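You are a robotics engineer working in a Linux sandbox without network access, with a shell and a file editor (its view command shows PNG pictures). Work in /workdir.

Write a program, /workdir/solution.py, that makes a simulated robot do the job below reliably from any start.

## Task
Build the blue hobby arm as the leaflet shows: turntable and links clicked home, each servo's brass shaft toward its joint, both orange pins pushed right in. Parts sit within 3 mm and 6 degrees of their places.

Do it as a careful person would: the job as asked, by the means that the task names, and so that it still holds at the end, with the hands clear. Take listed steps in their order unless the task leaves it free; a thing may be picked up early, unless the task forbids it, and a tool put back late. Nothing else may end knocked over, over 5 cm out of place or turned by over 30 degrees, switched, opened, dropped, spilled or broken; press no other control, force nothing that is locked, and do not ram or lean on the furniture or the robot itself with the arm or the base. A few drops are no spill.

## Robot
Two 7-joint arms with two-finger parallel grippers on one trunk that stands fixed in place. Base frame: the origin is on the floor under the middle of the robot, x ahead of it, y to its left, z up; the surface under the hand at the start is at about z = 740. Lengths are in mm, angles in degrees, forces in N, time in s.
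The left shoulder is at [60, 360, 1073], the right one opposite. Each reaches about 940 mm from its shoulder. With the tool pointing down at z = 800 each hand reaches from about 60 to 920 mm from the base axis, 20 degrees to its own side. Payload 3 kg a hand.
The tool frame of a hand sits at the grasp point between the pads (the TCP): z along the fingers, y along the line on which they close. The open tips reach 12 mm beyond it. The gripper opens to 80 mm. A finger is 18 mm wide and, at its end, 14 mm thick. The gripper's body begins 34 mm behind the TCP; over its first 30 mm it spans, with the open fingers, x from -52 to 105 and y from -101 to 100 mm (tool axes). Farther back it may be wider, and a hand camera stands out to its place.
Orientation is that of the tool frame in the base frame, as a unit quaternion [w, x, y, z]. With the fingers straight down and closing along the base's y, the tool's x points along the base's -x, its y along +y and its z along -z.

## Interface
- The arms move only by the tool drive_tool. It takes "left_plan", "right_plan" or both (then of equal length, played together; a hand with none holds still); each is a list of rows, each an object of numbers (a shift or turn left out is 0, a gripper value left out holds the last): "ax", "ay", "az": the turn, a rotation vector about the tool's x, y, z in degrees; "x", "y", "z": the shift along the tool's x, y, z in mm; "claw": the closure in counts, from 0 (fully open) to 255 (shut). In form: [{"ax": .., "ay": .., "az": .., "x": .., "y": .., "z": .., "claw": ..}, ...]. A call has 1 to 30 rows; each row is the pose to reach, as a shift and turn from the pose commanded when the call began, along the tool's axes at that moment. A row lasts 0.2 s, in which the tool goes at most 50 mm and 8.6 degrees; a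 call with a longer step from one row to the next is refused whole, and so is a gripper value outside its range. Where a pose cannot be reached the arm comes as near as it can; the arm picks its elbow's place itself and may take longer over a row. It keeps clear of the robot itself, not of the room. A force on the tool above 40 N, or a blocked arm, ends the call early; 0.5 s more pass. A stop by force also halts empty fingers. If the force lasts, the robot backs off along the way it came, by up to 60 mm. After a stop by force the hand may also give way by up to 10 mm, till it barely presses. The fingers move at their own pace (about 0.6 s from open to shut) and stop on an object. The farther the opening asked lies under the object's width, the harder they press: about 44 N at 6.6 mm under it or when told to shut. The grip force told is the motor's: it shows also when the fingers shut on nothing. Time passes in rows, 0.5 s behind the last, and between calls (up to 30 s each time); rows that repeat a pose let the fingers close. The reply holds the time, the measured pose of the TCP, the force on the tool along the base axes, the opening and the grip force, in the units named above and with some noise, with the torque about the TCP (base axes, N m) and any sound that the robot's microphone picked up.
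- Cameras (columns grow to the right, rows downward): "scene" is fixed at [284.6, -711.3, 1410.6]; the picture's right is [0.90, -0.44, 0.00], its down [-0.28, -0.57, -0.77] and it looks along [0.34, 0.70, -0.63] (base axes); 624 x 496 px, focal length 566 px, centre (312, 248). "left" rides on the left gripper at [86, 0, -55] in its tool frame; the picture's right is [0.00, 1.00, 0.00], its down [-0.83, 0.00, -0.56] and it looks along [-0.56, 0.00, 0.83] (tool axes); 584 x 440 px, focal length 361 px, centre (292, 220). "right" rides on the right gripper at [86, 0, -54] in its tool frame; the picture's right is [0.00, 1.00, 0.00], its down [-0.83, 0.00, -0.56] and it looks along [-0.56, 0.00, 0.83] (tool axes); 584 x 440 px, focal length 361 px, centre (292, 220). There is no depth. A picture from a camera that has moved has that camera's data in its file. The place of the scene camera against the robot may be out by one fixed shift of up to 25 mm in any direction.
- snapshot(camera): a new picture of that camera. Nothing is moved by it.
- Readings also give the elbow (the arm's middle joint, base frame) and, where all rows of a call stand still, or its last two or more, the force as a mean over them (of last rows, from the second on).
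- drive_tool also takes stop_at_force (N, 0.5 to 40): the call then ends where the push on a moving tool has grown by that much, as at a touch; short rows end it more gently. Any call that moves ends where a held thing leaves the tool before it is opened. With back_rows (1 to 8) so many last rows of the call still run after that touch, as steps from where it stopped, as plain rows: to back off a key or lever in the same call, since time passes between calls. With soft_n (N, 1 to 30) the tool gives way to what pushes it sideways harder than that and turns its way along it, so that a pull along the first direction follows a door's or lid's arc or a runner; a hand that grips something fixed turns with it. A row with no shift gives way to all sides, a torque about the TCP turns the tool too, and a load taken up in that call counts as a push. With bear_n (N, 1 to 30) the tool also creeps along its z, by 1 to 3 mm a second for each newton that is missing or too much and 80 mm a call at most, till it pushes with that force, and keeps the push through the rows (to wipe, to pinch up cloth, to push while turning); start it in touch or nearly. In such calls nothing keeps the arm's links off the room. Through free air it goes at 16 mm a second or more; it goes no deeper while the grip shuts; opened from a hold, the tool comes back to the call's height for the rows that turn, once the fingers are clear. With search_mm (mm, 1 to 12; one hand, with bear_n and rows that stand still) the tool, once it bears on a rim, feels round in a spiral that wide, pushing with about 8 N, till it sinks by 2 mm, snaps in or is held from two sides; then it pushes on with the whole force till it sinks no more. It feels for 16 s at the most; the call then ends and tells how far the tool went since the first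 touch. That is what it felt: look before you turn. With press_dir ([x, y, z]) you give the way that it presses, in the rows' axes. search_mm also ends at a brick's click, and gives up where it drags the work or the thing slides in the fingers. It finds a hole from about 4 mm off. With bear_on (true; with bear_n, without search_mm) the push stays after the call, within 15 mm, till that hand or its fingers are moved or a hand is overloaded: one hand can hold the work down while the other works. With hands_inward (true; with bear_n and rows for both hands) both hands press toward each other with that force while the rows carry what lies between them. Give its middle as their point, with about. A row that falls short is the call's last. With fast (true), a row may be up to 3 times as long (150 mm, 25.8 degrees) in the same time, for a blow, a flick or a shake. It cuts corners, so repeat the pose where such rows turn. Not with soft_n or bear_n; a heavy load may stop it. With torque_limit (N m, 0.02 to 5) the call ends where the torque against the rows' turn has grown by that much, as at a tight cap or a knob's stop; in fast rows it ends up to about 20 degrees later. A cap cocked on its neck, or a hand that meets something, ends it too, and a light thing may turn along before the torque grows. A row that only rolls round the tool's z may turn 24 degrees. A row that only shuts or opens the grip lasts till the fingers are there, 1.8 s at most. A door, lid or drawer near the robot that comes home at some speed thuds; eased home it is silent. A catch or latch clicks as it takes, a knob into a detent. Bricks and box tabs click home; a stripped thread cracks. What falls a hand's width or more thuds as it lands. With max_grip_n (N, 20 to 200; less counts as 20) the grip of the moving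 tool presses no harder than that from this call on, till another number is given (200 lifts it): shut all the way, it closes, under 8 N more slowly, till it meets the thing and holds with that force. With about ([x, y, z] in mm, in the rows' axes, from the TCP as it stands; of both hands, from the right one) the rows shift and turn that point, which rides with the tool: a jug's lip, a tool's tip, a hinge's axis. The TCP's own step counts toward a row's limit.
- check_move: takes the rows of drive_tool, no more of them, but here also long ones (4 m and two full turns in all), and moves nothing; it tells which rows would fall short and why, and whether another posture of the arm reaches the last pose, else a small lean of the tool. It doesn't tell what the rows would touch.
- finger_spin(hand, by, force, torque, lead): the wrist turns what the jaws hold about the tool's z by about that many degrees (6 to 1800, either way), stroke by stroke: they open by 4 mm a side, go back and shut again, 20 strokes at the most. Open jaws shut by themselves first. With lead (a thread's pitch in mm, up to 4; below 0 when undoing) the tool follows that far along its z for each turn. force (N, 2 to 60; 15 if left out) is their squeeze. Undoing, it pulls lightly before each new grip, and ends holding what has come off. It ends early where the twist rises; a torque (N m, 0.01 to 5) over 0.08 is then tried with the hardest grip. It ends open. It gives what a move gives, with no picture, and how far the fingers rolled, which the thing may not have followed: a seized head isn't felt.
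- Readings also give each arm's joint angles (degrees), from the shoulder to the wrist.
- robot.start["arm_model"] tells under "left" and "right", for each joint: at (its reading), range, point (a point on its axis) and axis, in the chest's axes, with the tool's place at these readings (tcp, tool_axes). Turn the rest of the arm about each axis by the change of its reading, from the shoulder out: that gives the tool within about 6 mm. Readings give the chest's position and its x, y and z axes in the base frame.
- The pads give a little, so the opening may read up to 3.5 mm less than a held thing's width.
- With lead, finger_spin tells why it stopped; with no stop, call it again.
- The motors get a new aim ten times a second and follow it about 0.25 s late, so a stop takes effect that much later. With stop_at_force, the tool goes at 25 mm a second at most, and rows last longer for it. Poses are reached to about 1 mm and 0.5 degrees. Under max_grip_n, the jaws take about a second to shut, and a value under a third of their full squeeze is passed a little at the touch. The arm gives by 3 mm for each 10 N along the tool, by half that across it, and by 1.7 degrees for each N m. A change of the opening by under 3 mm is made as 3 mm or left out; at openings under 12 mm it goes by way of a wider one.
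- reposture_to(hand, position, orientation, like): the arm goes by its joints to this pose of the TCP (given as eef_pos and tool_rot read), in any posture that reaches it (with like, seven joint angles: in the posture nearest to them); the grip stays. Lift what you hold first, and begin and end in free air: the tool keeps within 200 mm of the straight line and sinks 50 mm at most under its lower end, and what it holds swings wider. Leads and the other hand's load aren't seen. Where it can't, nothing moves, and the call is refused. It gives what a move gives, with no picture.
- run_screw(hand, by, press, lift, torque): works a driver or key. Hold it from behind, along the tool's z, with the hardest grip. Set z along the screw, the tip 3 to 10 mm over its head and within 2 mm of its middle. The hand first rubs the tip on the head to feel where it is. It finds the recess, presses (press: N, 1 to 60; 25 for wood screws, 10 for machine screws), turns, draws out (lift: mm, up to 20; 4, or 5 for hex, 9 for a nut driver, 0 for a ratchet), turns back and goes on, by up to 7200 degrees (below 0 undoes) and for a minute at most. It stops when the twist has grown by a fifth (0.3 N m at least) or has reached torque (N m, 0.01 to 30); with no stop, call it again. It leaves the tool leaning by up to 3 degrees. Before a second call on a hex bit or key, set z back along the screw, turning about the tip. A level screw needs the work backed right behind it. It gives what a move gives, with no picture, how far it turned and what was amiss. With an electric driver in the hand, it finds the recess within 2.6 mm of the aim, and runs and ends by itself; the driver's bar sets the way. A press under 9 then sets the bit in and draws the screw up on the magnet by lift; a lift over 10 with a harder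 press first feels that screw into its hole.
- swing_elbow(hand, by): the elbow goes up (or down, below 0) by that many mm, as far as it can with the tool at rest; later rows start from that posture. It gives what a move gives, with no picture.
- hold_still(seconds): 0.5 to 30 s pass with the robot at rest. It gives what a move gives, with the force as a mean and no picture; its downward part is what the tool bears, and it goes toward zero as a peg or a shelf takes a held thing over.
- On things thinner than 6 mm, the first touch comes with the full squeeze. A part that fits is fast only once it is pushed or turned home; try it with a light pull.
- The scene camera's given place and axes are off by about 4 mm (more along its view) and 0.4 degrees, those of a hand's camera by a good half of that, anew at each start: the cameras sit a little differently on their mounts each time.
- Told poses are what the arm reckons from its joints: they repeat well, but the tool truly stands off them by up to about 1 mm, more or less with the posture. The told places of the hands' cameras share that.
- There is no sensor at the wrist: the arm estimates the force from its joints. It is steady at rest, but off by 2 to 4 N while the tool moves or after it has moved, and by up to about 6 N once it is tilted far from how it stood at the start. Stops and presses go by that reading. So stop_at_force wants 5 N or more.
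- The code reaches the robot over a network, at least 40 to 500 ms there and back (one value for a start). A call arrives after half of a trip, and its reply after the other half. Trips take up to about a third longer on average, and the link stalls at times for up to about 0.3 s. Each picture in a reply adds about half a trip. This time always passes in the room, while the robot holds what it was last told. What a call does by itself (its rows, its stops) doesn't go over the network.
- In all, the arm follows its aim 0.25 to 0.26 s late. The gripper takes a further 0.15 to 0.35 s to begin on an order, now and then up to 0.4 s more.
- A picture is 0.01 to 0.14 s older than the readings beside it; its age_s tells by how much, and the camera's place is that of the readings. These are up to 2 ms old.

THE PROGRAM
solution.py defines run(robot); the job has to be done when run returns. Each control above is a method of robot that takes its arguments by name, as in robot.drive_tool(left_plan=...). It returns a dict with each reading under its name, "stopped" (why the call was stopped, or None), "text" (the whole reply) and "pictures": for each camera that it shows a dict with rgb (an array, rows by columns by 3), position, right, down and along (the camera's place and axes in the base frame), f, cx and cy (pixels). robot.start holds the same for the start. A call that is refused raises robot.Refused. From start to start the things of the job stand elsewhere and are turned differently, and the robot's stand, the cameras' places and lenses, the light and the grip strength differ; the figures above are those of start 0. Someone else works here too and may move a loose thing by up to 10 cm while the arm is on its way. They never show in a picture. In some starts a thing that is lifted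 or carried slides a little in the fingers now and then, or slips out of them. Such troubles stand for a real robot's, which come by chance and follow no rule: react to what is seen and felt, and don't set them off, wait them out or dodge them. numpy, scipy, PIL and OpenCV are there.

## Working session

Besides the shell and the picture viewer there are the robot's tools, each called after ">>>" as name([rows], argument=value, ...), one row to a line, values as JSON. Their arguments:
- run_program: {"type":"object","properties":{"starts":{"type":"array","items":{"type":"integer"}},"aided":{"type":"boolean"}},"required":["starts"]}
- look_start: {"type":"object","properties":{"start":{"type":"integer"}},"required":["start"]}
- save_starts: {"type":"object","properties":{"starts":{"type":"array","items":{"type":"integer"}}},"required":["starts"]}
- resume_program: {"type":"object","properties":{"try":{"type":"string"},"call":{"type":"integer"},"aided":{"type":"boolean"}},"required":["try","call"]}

Start 0 reads:
time_s: 0.0
left_eef_pos: [502.2, 221.2, 1045.6]
left_tool_rot: [-0.001, -0.002, 1.0, 0.0]
left_ft_force: [0.0, 0.0, 0.0]
left_ft_torque: [0.0, 0.0, 0.0]
left_grip_width: 80.0
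left_grasp_force: 0.0
left_joint angles: [10.7, -12.7, 6.5, 136.7, 1.8, 56.0, 16.2]
left_elbow: [68.0, 348.9, 1399.0]
right_eef_pos: [522.2, -227.2, 1063.3]
right_tool_rot: [0.0, 0.0, 1.0, 0.0]
right_ft_force: [0.0, 0.0, 0.0]
right_ft_torque: [0.0, 0.0, 0.0]
right_grip_width: 80.0
right_grasp_force: 0.1
right_joint angles: [10.7, -10.9, 5.2, 132.1, 1.1, 58.8, 15.2]
right_elbow: [78.9, -349.1, 1398.9]
chest position: [0.0, 0.1, 1072.9]
chest axes: [[1.0, 0.0, 0.0], [0.0, 1.0, 0.0], [0.0, 0.0, 1.0]]
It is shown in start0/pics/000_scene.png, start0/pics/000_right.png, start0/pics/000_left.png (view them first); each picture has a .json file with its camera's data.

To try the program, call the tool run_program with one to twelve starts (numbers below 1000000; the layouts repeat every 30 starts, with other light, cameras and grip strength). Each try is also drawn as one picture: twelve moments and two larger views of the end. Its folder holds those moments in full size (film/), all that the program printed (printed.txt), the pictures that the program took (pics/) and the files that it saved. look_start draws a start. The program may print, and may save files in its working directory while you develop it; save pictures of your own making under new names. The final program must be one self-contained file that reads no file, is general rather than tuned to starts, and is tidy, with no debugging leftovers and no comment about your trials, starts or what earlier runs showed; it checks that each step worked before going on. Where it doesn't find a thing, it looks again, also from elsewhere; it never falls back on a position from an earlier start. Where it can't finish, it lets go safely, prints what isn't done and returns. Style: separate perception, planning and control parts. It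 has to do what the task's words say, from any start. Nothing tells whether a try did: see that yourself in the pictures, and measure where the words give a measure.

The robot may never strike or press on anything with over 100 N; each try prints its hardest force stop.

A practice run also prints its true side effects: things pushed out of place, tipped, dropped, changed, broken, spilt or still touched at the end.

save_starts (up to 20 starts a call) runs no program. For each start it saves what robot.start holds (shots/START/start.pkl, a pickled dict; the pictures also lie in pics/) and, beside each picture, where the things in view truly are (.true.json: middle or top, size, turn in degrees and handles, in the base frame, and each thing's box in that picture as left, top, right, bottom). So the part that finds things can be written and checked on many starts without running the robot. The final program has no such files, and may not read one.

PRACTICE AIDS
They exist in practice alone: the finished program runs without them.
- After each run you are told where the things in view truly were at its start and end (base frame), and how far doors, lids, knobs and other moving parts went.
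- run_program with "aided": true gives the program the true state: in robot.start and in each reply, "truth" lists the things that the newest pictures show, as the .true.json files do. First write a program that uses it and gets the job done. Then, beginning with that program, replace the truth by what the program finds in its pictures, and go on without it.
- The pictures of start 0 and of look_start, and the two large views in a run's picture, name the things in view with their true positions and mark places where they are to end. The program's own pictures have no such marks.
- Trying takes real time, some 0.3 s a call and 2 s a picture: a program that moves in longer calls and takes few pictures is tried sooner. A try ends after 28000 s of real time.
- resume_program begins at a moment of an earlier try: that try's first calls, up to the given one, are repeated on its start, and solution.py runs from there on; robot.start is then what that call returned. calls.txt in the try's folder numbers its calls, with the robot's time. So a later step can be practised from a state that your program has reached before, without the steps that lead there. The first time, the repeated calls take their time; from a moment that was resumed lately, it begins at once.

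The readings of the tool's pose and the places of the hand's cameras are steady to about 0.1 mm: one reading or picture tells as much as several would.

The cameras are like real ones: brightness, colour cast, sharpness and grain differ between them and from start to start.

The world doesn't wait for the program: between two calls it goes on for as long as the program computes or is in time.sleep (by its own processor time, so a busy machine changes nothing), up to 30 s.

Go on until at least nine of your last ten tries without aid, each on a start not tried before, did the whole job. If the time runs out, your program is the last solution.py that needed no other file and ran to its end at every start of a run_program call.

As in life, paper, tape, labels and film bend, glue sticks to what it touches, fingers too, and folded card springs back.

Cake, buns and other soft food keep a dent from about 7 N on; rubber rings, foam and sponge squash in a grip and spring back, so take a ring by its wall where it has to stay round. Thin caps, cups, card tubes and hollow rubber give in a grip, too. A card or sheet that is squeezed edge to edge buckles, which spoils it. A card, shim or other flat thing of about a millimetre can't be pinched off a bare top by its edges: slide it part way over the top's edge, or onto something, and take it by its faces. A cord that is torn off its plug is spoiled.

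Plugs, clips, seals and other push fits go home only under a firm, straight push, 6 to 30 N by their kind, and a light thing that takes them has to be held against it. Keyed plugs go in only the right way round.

```bash
cd /workdir; ls -laR . | head -60; nproc; free -g; python3 -V
```

```text
.:
total 16
drwxr-xr-x  4 agent agent 4096 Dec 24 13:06 .
drwxr-xr-x 22 root  root  4096 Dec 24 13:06 ..
drwxr-xr-x  2 agent agent 4096 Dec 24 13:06 pics
drwxr-xr-x  3 agent agent 4096 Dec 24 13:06 start0

./pics:
total 8
drwxr-xr-x 2 agent agent 4096 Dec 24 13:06 .
drwxr-xr-x 4 agent agent 4096 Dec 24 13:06 ..

./start0:
total 12
drwxr-xr-x 3 agent agent 4096 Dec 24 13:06 .
drwxr-xr-x 4 agent agent 4096 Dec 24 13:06 ..
drwxr-xr-x 2 agent agent 4096 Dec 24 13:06 pics

./start0/pics:
total 1136
drwxr-xr-x 2 agent agent   4096 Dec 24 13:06 .
drwxr-xr-x 3 agent agent   4096 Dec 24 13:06 ..
-rw-r--r-- 1 agent agent    193 Jan  1  1970 000_left.json
-rw-r--r-- 1 agent agent 317197 Jan  1  1970 000_left.png
-rw-r--r-- 1 agent agent    194 Jan  1  1970 000_right.json
-rw-r--r-- 1 agent agent 355583 Jan  1  1970 000_right.png
-rw-r--r-- 1 agent agent    196 Jan  1  1970 000_scene.json
-rw-r--r-- 1 agent agent 462909 Jan  1  1970 000_scene.png
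2
               total        used        free      shared  buff/cache   available
Mem:               3           0           3           0           0           3
Swap:              0           0           0
Python 3.13.15
```

View /workdir/start0/pics/000_scene.png

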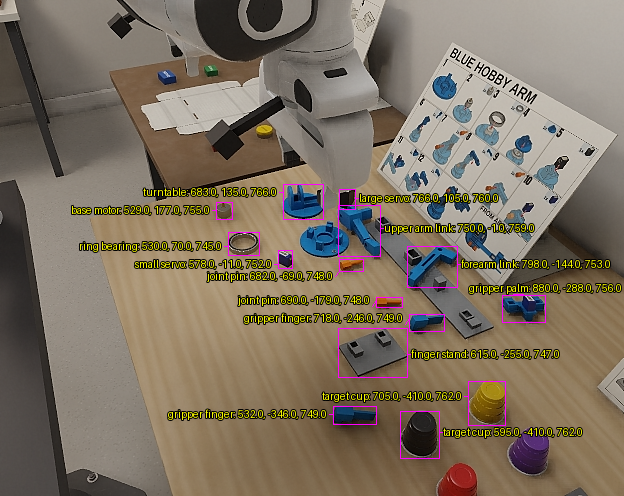

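View /workdir/start0/pics/000_right.png

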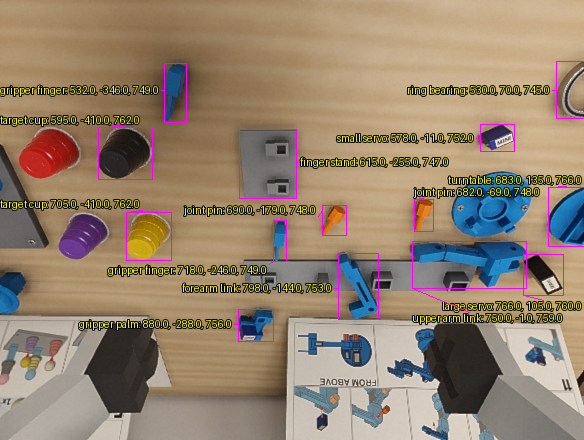

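View /workdir/start0/pics/000_left.png

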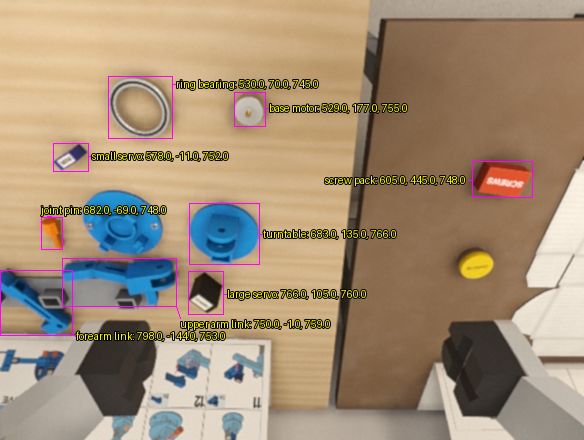

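>>> save_starts(starts=[0,1,2,3,4,5,6,7,8,9,10,11,12,13,14,15,16,17,18,19])

```text
shots/0: start.pkl, pics/000_scene.true.json, pics/000_right.true.json, pics/000_left.true.json
shots/1: start.pkl, pics/000_scene.true.json, pics/000_right.true.json, pics/000_left.true.json
shots/2: start.pkl, pics/000_scene.true.json, pics/000_right.true.json, pics/000_left.true.json
shots/3: start.pkl, pics/000_scene.true.json, pics/000_right.true.json, pics/000_left.true.json
shots/4: start.pkl, pics/000_scene.true.json, pics/000_right.true.json, pics/000_left.true.json
shots/5: start.pkl, pics/000_scene.true.json, pics/000_right.true.json, pics/000_left.true.json
shots/6: start.pkl, pics/000_scene.true.json, pics/000_right.true.json, pics/000_left.true.json
shots/7: start.pkl, pics/000_scene.true.json, pics/000_right.true.json, pics/000_left.true.json
shots/8: start.pkl, pics/000_scene.true.json, pics/000_right.true.json, pics/000_left.true.json
shots/9: start.pkl, pics/000_scene.true.json, pics/000_right.true.json, pics/000_left.true.json
shots/10: start.pkl, pics/000_scene.true.json, pics/000_right.true.json, pics/000_left.true.json
shots/11: start.pkl, pics/000_scene.true.json, pics/000_right.true.json, pics/000_left.true.json
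shots/12: start.pkl, pics/000_scene.true.json, pics/000_right.true.json, pics/000_left.true.json
shots/13: start.pkl, pics/000_scene.true.json, pics/000_right.true.json, pics/000_left.true.json
shots/14: start.pkl, pics/000_scene.true.json, pics/000_right.true.json, pics/000_left.true.json
shots/15: start.pkl, pics/000_scene.true.json, pics/000_right.true.json, pics/000_left.true.json
shots/16: start.pkl, pics/000_scene.true.json, pics/000_right.true.json, pics/000_left.true.json
shots/17: start.pkl, pics/000_scene.true.json, pics/000_right.true.json, pics/000_left.true.json
shots/18: start.pkl, pics/000_scene.true.json, pics/000_right.true.json, pics/000_left.true.json
shots/19: start.pkl, pics/000_scene.true.json, pics/000_right.true.json, pics/000_left.true.json
```

```bash
cd /workdir; cat start0/pics/*.json; echo; pip list 2>/dev/null
```

```text
{"position": [416.6, 221.2, 1100.2], "right": [-0.0041, 1.0, 0.0003], "down": [0.8276, 0.0031, 0.5614], "along": [0.5614, 0.0026, -0.8276], "f": 361.0, "cx": 292.0, "cy": 220.0, "age_s": 0.022}{"position": [436.4, -227.2, 1118.6], "right": [-0.0012, 1.0, 0.0008], "down": [0.8268, 0.0006, 0.5625], "along": [0.5625, 0.0013, -0.8268], "f": 361.0, "cx": 292.0, "cy": 220.0, "age_s": 0.024}{"position": [284.6, -711.3, 1410.6], "right": [0.8999, -0.4361, 0.0], "down": [-0.2763, -0.5702, -0.7737], "along": [0.3374, 0.6962, -0.6336], "f": 566.0, "cx": 312.0, "cy": 248.0, "age_s": 0.03}
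```

>>> save_starts(starts=[20,21,22,23,24,25,26,27,28,29])

```text
shots/20: start.pkl, pics/000_scene.true.json, pics/000_right.true.json, pics/000_left.true.json
shots/21: start.pkl, pics/000_scene.true.json, pics/000_right.true.json, pics/000_left.true.json
shots/22: start.pkl, pics/000_scene.true.json, pics/000_right.true.json, pics/000_left.true.json
shots/23: start.pkl, pics/000_scene.true.json, pics/000_right.true.json, pics/000_left.true.json
shots/24: start.pkl, pics/000_scene.true.json, pics/000_right.true.json, pics/000_left.true.json
shots/25: start.pkl, pics/000_scene.true.json, pics/000_right.true.json, pics/000_left.true.json
shots/26: start.pkl, pics/000_scene.true.json, pics/000_right.true.json, pics/000_left.true.json
shots/27: start.pkl, pics/000_scene.true.json, pics/000_right.true.json, pics/000_left.true.json
shots/28: start.pkl, pics/000_scene.true.json, pics/000_right.true.json, pics/000_left.true.json
shots/29: start.pkl, pics/000_scene.true.json, pics/000_right.true.json, pics/000_left.true.json
```

```bash
cd /workdir; ls shots/0 shots/0/pics; cat shots/0/pics/000_scene.true.json; echo; cat shots/0/pics/000_right.true.json; echo; cat shots/0/pics/000_left.true.json; python3 -c "
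import pickle
d=pickle.load(open('shots/0/start.pkl','rb'))
for k,v in d.items():
    if k!='pictures': print(k,v)
print({k:(v if k!='rgb' else v.shape) for k,v in d['pictures']['left'].items()})
"; python3 -c "
import numpy, scipy, cv2, PIL; print(numpy.__version__, scipy.__version__, cv2.__version__, PIL.__version__)"
```

```text
shots/0:
pics
start.pkl

shots/0/pics:
000_left.json
000_left.png
000_left.true.json
000_right.json
000_right.png
000_right.true.json
000_scene.json
000_scene.png
000_scene.true.json
{"time_s": 0.0, "things": [{"name": "base motor", "centre": [529.0, 177.0, 755.0], "size": [28.0, 28.0, 30.0], "yaw": 86.0, "tilt": 0, "foot_top_z": [740.0, 770.0], "box": [216, 202, 232, 219]}, {"name": "ring bearing", "centre": [530.0, 70.0, 745.0], "size": [58.0, 58.0, 10.0], "yaw": 128.0, "tilt": 0, "foot_top_z": [740.0, 750.0], "box": [228, 232, 259, 255]}, {"name": "large servo", "centre": [766.0, 105.0, 760.0], "size": [20.0, 34.0, 40.0], "yaw": 129.0, "tilt": 0, "foot_top_z": [740.0, 780.0], "box": [339, 189, 355, 209]}, {"name": "small servo", "centre": [578.0, -11.0, 752.0], "size": [12.0, 23.0, 24.0], "yaw": 29.0, "tilt": 0, "foot_top_z": [740.0, 764.0], "box": [278, 250, 292, 268]}, {"name": "gripper palm", "centre": [880.0, -288.0, 756.0], "size": [44.0, 60.0, 37.0], "yaw": 68.0, "tilt": 15, "foot_top_z": [732.0, 779.0], "box": [502, 295, 545, 322]}, {"name": "gripper finger", "centre": [718.0, -246.0, 749.0], "size": [55.0, 13.0, 26.0], "yaw": -8.0, "tilt": 12, "foot_top_z": [731.0, 767.0], "box": [409, 314, 444, 331]}, {"name": "gripper finger", "centre": [532.0, -346.0, 749.0], "size": [55.0, 13.0, 26.0], "yaw": -23.0, "tilt": 12, "foot_top_z": [731.0, 767.0], "box": [333, 406, 376, 424]}, {"name": "joint pin", "centre": [690.0, -179.0, 748.0], "size":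 [16.0, 16.0, 41.0], "yaw": -117.0, "tilt": 90, "foot_top_z": [740.0, 756.0], "box": [376, 297, 402, 307]}, {"name": "joint pin", "centre": [682.0, -69.0, 748.0], "size": [16.0, 16.0, 41.0], "yaw": -94.0, "tilt": 90, "foot_top_z": [740.0, 756.0], "box": [339, 259, 363, 271]}, {"name": "turntable", "centre": [683.0, 135.0, 766.0], "size": [84.0, 84.0, 52.0], "yaw": -100.0, "tilt": 0, "foot_top_z": [740.0, 792.0], "box": [283, 184, 323, 219]}, {"name": "upper arm link", "centre": [750.0, -1.0, 759.0], "size": [54.0, 56.0, 134.0], "yaw": 88.0, "tilt": 104, "foot_top_z": [716.0, 802.0], "box": [338, 205, 380, 256]}, {"name": "forearm link", "centre": [798.0, -144.0, 753.0], "size": [115.0, 17.0, 39.0], "yaw": -155.0, "tilt": 89, "foot_top_z": [742.0, 763.0], "box": [407, 246, 457, 287]}, {"name": "finger stand", "centre": [615.0, -255.0, 747.0], "size": [62.0, 84.0, 15.0], "yaw": -90.0, "tilt": 0, "foot_top_z": [740.0, 755.0], "box": [338, 328, 407, 377]}, {"name": "target cup", "centre": [595.0, -410.0, 762.0], "size": [50.0, 50.0, 45.0], "yaw": 90.0, "tilt": 180, "foot_top_z": [740.0, 785.0], "box": [400, 411, 439, 458]}, {"name": "screw pack", "centre": [605.0, 445.0, 748.0], "size": [46.0, 30.0, 17.0], "yaw": -98.0, "tilt": 0, "foot_top_z": [740.0, 757.0]}, {"name": "target cup", "centre": [705.0, -410.0, 762.0], "size": [50.0, 50.0, 45.0], "yaw": 90.0, "tilt": 180, "foot_top_z": [740.0, 785.0], "box": [468, 381, 505, 425]}]}
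{"time_s": 0.0, "things": [{"name": "base motor", "centre": [529.0, 177.0, 755.0], "size": [28.0, 28.0, 30.0], "yaw": 86.0, "tilt": 0, "foot_top_z": [740.0, 770.0]}, {"name": "ring bearing", "centre": [530.0, 70.0, 745.0], "size": [58.0, 58.0, 10.0], "yaw": 128.0, "tilt": 0, "foot_top_z": [740.0, 750.0], "box": [556, 61, 584, 118]}, {"name": "large servo", "centre": [766.0, 105.0, 760.0], "size": [20.0, 34.0, 40.0], "yaw": 129.0, "tilt": 0, "foot_top_z": [740.0, 780.0], "box": [523, 254, 563, 295]}, {"name": "small servo", "centre": [578.0, -11.0, 752.0], "size": [12.0, 23.0, 24.0], "yaw": 29.0, "tilt": 0, "foot_top_z": [740.0, 764.0], "box": [480, 124, 514, 151]}, {"name": "gripper palm", "centre": [880.0, -288.0, 756.0], "size": [44.0, 60.0, 37.0], "yaw": 68.0, "tilt": 15, "foot_top_z": [732.0, 779.0], "box": [238, 309, 273, 341]}, {"name": "gripper finger", "centre": [718.0, -246.0, 749.0], "size": [55.0, 13.0, 26.0], "yaw": -8.0, "tilt": 12, "foot_top_z": [731.0, 767.0], "box": [273, 220, 286, 261]}, {"name": "gripper finger", "centre": [532.0, -346.0, 749.0], "size": [55.0, 13.0, 26.0], "yaw": -23.0, "tilt": 12, "foot_top_z": [731.0, 767.0], "box": [164, 63, 186, 122]}, {"name": "joint pin", "centre": [690.0, -179.0, 748.0], "size": [16.0, 16.0, 41.0], "yaw": -117.0, "tilt": 90, "foot_top_z": [740.0, 756.0], "box": [322, 205, 346, 235]}, {"name": "joint pin", "centre": [682.0, -69.0, 748.0], "size": [16.0, 16.0, 41.0], "yaw": -94.0, "tilt": 90, "foot_top_z": [740.0, 756.0], "box": [414, 199, 433, 231]}, {"name": "turntable", "centre": [683.0, 135.0, 766.0], "size": [84.0, 84.0, 52.0], "yaw": -100.0, "tilt": 0, "foot_top_z": [740.0, 792.0], "box": [548, 187, 584, 246]}, {"name": "upper arm link", "centre": [750.0, -1.0, 759.0], "size": [54.0, 56.0, 134.0], "yaw": 88.0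, "tilt": 104, "foot_top_z": [716.0, 802.0], "box": [412, 241, 526, 288]}, {"name": "forearm link", "centre": [798.0, -144.0, 753.0], "size": [115.0, 17.0, 39.0], "yaw": -155.0, "tilt": 89, "foot_top_z": [742.0, 763.0], "box": [338, 253, 378, 319]}, {"name": "finger stand", "centre": [615.0, -255.0, 747.0], "size": [62.0, 84.0, 15.0], "yaw": -90.0, "tilt": 0, "foot_top_z": [740.0, 755.0], "box": [239, 129, 296, 198]}, {"name": "target cup", "centre": [595.0, -410.0, 762.0], "size": [50.0, 50.0, 45.0], "yaw": 90.0, "tilt": 180, "foot_top_z": [740.0, 785.0], "box": [98, 127, 152, 179]}, {"name": "screw pack", "centre": [605.0, 445.0, 748.0], "size": [46.0, 30.0, 17.0], "yaw": -98.0, "tilt": 0, "foot_top_z": [740.0, 757.0]}, {"name": "target cup", "centre": [705.0, -410.0, 762.0], "size": [50.0, 50.0, 45.0], "yaw": 90.0, "tilt": 180, "foot_top_z": [740.0, 785.0], "box": [126, 212, 171, 260]}]}
{"time_s": 0.0, "things": [{"name": "base motor", "centre": [529.0, 177.0, 755.0], "size": [28.0, 28.0, 30.0], "yaw": 86.0, "tilt": 0, "foot_top_z": [740.0, 770.0], "box": [234, 92, 265, 126]}, {"name": "ring bearing", "centre": [530.0, 70.0, 745.0], "size": [58.0, 58.0, 10.0], "yaw": 128.0, "tilt": 0, "foot_top_z": [740.0, 750.0], "box": [108, 76, 172, 138]}, {"name": "large servo", "centre": [766.0, 105.0, 760.0], "size": [20.0, 34.0, 40.0], "yaw": 129.0, "tilt": 0, "foot_top_z": [740.0, 780.0], "box": [188, 271, 223, 314]}, {"name": "small servo", "centre": [578.0, -11.0, 752.0], "size": [12.0, 23.0, 24.0], "yaw": 29.0, "tilt": 0, "foot_top_z": [740.0, 764.0], "box": [53, 143, 88, 171]}, {"name": "gripper palm", "centre": [880.0, -288.0, 756.0], "size": [44.0, 60.0, 37.0], "yaw": 68.0, "tilt": 15, "foot_top_z": [732.0, 779.0]}, {"name": "gripper finger", "centre": [718.0, -246.0, 749.0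], "size": [55.0, 13.0, 26.0], "yaw": -8.0, "tilt": 12, "foot_top_z": [731.0, 767.0]}, {"name": "gripper finger", "centre": [532.0, -346.0, 749.0], "size": [55.0, 13.0, 26.0], "yaw": -23.0, "tilt": 12, "foot_top_z": [731.0, 767.0]}, {"name": "joint pin", "centre": [690.0, -179.0, 748.0], "size": [16.0, 16.0, 41.0], "yaw": -117.0, "tilt": 90, "foot_top_z": [740.0, 756.0]}, {"name": "joint pin", "centre": [682.0, -69.0, 748.0], "size": [16.0, 16.0, 41.0], "yaw": -94.0, "tilt": 90, "foot_top_z": [740.0, 756.0], "box": [41, 217, 62, 249]}, {"name": "turntable", "centre": [683.0, 135.0, 766.0], "size": [84.0, 84.0, 52.0], "yaw": -100.0, "tilt": 0, "foot_top_z": [740.0, 792.0], "box": [189, 203, 259, 264]}, {"name": "upper arm link", "centre": [750.0, -1.0, 759.0], "size": [54.0, 56.0, 134.0], "yaw": 88.0, "tilt": 104, "foot_top_z": [716.0, 802.0], "box": [62, 258, 176, 306]}, {"name": "forearm link", "centre": [798.0, -144.0, 753.0], "size": [115.0, 17.0, 39.0], "yaw": -155.0, "tilt": 89, "foot_top_z": [742.0, 763.0], "box": [0, 270, 72, 335]}, {"name": "finger stand", "centre": [615.0, -255.0, 747.0], "size": [62.0, 84.0, 15.0], "yaw": -90.0, "tilt": 0, "foot_top_z": [740.0, 755.0]}, {"name": "target cup", "centre": [595.0, -410.0, 762.0], "size": [50.0, 50.0, 45.0], "yaw": 90.0, "tilt": 180, "foot_top_z": [740.0, 785.0]}, {"name": "screw pack", "centre": [605.0, 445.0, 748.0], "size": [46.0, 30.0, 17.0], "yaw": -98.0, "tilt": 0, "foot_top_z": [740.0, 757.0], "box": [472, 161, 532, 197]}, {"name": "target cup", "centre": [705.0, -410.0, 762.0], "size": [50.0, 50.0, 45.0], "yaw": 90.0, "tilt": 180, "foot_top_z": [740.0, 785.0]}]}stopped None
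text time_s: 0.0
left_eef_pos: [502.2, 221.2, 1045.6]
left_tool_rot: [-0.001, -0.002, 1.0, 0.0]
left_ft_force: [0.0, 0.0, 0.0]
left_ft_torque: [0.0, 0.0, 0.0]
left_grip_width: 80.0
left_grasp_force: 0.0
left_joint angles: [10.7, -12.7, 6.5, 136.7, 1.8, 56.0, 16.2]
left_elbow: [68.0, 348.9, 1399.0]
right_eef_pos: [522.2, -227.2, 1063.3]
right_tool_rot: [0.0, 0.0, 1.0, 0.0]
right_ft_force: [0.0, 0.0, 0.0]
right_ft_torque: [0.0, 0.0, 0.0]
right_grip_width: 80.0
right_grasp_force: 0.1
right_joint angles: [10.7, -10.9, 5.2, 132.1, 1.1, 58.8, 15.2]
right_elbow: [78.9, -349.1, 1398.9]
chest position: [0.0, 0.1, 1072.9]
chest axes: [[1.0, 0.0, 0.0], [0.0, 1.0, 0.0], [0.0, 0.0, 1.0]]
time_s 0.0
left_eef_pos [502.2, 221.2, 1045.6]
left_tool_rot [-0.001, -0.002, 1.0, 0.0]
left_ft_force [0.0, 0.0, 0.0]
left_ft_torque [0.0, 0.0, 0.0]
left_grip_width 80.0
left_grasp_force 0.0
left_joint angles [10.7, -12.7, 6.5, 136.7, 1.8, 56.0, 16.2]
left_elbow [68.0, 348.9, 1399.0]
right_eef_pos [522.2, -227.2, 1063.3]
right_tool_rot [0.0, 0.0, 1.0, 0.0]
right_ft_force [0.0, 0.0, 0.0]
right_ft_torque [0.0, 0.0, 0.0]
right_grip_width 80.0
right_grasp_force 0.1
right_joint angles [10.7, -10.9, 5.2, 132.1, 1.1, 58.8, 15.2]
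right_elbow [78.9, -349.1, 1398.9]
chest position [0.0, 0.1, 1072.9]
chest axes [[1.0, 0.0, 0.0], [0.0, 1.0, 0.0], [0.0, 0.0, 1.0]]
arm_model {'left': {'at': [10.7, -12.74, 6.52, 136.69, 1.77, 56.04, 16.24], 'range': [[-164.0, 164.0], [-99.0, 99.0], [-164.0, 164.0], [6.0, 174.0], [-164.0, 164.0], [-33.0, 179.0], [-209.0, 119.0]], 'point': [[60.0, 360.0, 0.0], [60.0, 360.0, 0.0], [-8.5, 372.9, 308.2], [68.4, 348.9, 326.3], [417.8, 245.5, 179.8], [417.8, 245.5, 179.8], [502.2, 221.1, 72.7]], 'axis': [[0.0, 0.0, -1.0], [0.1856, 0.9826, 0.0], [0.2166, -0.0409, -0.9754], [0.2933, 0.9557, 0.025], [-0.7964, 0.2297, 0.5595], [0.2768, 0.9609, -0.0006], [0.0011, 0.0003, 1.0]], 'slides': [False, False, False, False, False, False, False], 'tcp': [502.1, 221.1, -27.3], 'tool_axes': [[-1.0, -0.003, 0.0011], [-0.003, 1.0, -0.0003], [-0.0011, -0.0003, -1.0]]}, 'right': {'at': [10.68, -10.88, 5.16, 132.06, 1.12, 58.77, 15.16], 'range': [[-164.0, 164.0], [-99.0, 99.0], [-164.0, 164.0], [6.0, 174.0], [-164.0, 164.0], [-33.0, 179.0], [-209.0, 119.0]], 'point': [[60.0, -360.0, 0.0], [60.0, -360.0, 0.0], [1.4, -371.1, 310.3], [79.3, -348.8, 325.8], [437.1, -250.2, 197.3], [437.1, -250.2, 197.3], [522.1, -227.1, 90.4]], 'axis': [[0.0, 0.0, 1.0], [-0.1853, 0.9827, 0.0], [-0.1855, -0.035, 0.982], [-0.2714, 0.9623, -0.017], [0.8254, 0.2237, -0.5183], [-0.2617, 0.9652, -0.0002], [0.0002, -0.0002, -1.0]], 'slides': [False, False, False, False, False, False, False], 'tcp': [522.1, -227.2, -9.6], 'tool_axes': [[-1.0, -0.0002, -0.0002], [-0.0002, 1.0, -0.0002], [0.0002, -0.0002, -1.0]]}}
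{'position': array([ 416.6,  221.2, 1100.2]), 'right': array([-4.1e-03,  1.0e+00,  3.0e-04]), 'down': array([0.8276, 0.0031, 0.5614]), 'along': array([ 0.5614,  0.0026, -0.8276]), 'f': 361.0, 'cx': 292.0, 'cy': 220.0, 'age_s': 0.022, 'rgb': (440, 584, 3)}
2.3.5 1.16.1 4.12.0 12.3.0
```

```bash
cd /workdir; python3 -c "
import json,glob
for s in range(30):
    t=json.load(open(f'shots/{s}/pics/000_scene.true.json'))['things']
    print('==',s)
    print('; '.join(f\"{x['name']} {x['centre']} y{x['yaw']} t{x['tilt']}\" for x in t))
" | sed 's/\.0//g' | head -70
```

```text
== 0
base motor [529, 177, 755] y86 t0; ring bearing [530, 70, 745] y128 t0; large servo [766, 105, 760] y129 t0; small servo [578, -11, 752] y29 t0; gripper palm [880, -288, 756] y68 t15; gripper finger [718, -246, 749] y-8 t12; gripper finger [532, -346, 749] y-23 t12; joint pin [690, -179, 748] y-117 t90; joint pin [682, -69, 748] y-94 t90; turntable [683, 135, 766] y-100 t0; upper arm link [750, -1, 759] y88 t104; forearm link [798, -144, 753] y-155 t89; finger stand [615, -255, 747] y-90 t0; target cup [595, -410, 762] y90 t180; screw pack [605, 445, 748] y-98 t0; target cup [705, -410, 762] y90 t180
== 1
base motor [589, 139, 755] y-72 t0; ring bearing [572, 19, 745] y-91 t0; large servo [655, 98, 760] y-98 t0; small servo [603, 83, 752] y142 t0; gripper palm [511, -91, 756] y98 t15; gripper finger [666, -104, 749] y16 t12; gripper finger [404, -48, 749] y37 t12; joint pin [584, -61, 748] y-95 t90; joint pin [655, -176, 748] y-100 t90; turntable [792, 206, 766] y-138 t0; upper arm link [729, 10, 756] y-147 t91; forearm link [752, -129, 754] y-77 t100; finger stand [615, -255, 747] y-90 t0; target cup [595, -410, 762] y90 t180; link stand [777, -148, 753] y-90 t0; target cup [705, -410, 762] y90 t180
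== 2
base motor [674, 278, 755] y89 t0; ring bearing [607, 220, 745] y-90 t0; large servo [767, 144, 760] y14 t0; small servo [524, 27, 752] y-10 t0; gripper palm [548, -277, 756] y4 t15; gripper finger [566, 74, 749] y142 t12; gripper finger [549, -98, 749] y-156 t12; joint pin [644, -24, 748] y-75 t90; joint pin [582, 12, 748] y-60 t90; turntable [851, 222, 766] y82 t0; upper arm link [854, 96, 759] y13 t104; forearm link [851, -119, 750] y-88 t83; finger stand [665, -205, 747] y-90 t0; target cup [645, -360, 762] y90 t180; screw pack [655, 495, 748] y-98 t0; link stand [808, -111, 753] y-103 t0
== 3
base motor [577, 148, 755] y171 t0; ring bearing [550, 263, 745] y-86 t0; large servo [778, 236, 760] y23 t0; small servo [574, -34, 752] y-89 t0; gripper palm [831, -296, 756] y18 t15; gripper finger [409, -88, 749] y145 t12; gripper finger [717, -223, 749] y26 t12; joint pin [549, 48, 748] y-84 t90; joint pin [648, -12, 748] y-105 t90; turntable [679, 252, 766] y68 t0; upper arm link [748, 74, 759] y-133 t104; forearm link [702, -109, 748] y91 t90; finger stand [615, -205, 747] y-90 t0; target cup [595, -360, 762] y90 t180; target cup [705, -360, 762] y90 t180; target cup [595, -440, 762] y90 t180
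== 4Traceback (most recent call last):
  File "<string>", line 6, in <module>
    print('; '.join(f"{x['name']} {x['centre']} y{x['yaw']} t{x['tilt']}" for x in t))
          ~~~~~~~~~^^^^^^^^^^^^^^^^^^^^^^^^^^^^^^^^^^^^^^^^^^^^^^^^^^^^^^^^^^^^^^^^^^
  File "<string>", line 6, in <genexpr>
    print('; '.join(f"{x['name']} {x['centre']} y{x['yaw']} t{x['tilt']}" for x in t))
                                                  ~^^^^^^^
KeyError: 'yaw'
```

```bash
cd /workdir; python3 -c "
import pickle,numpy as np
from PIL import Image
rows=[]
for s in range(0,12,3):
    rows.append(np.hstack([pickle.load(open(f'shots/{s+i}/start.pkl','rb'))['pictures']['scene']['rgb'] for i in range(3)]))
Image.fromarray(np.vstack(rows)).save('m_scene.png')
"
```

```text
(no output)
```

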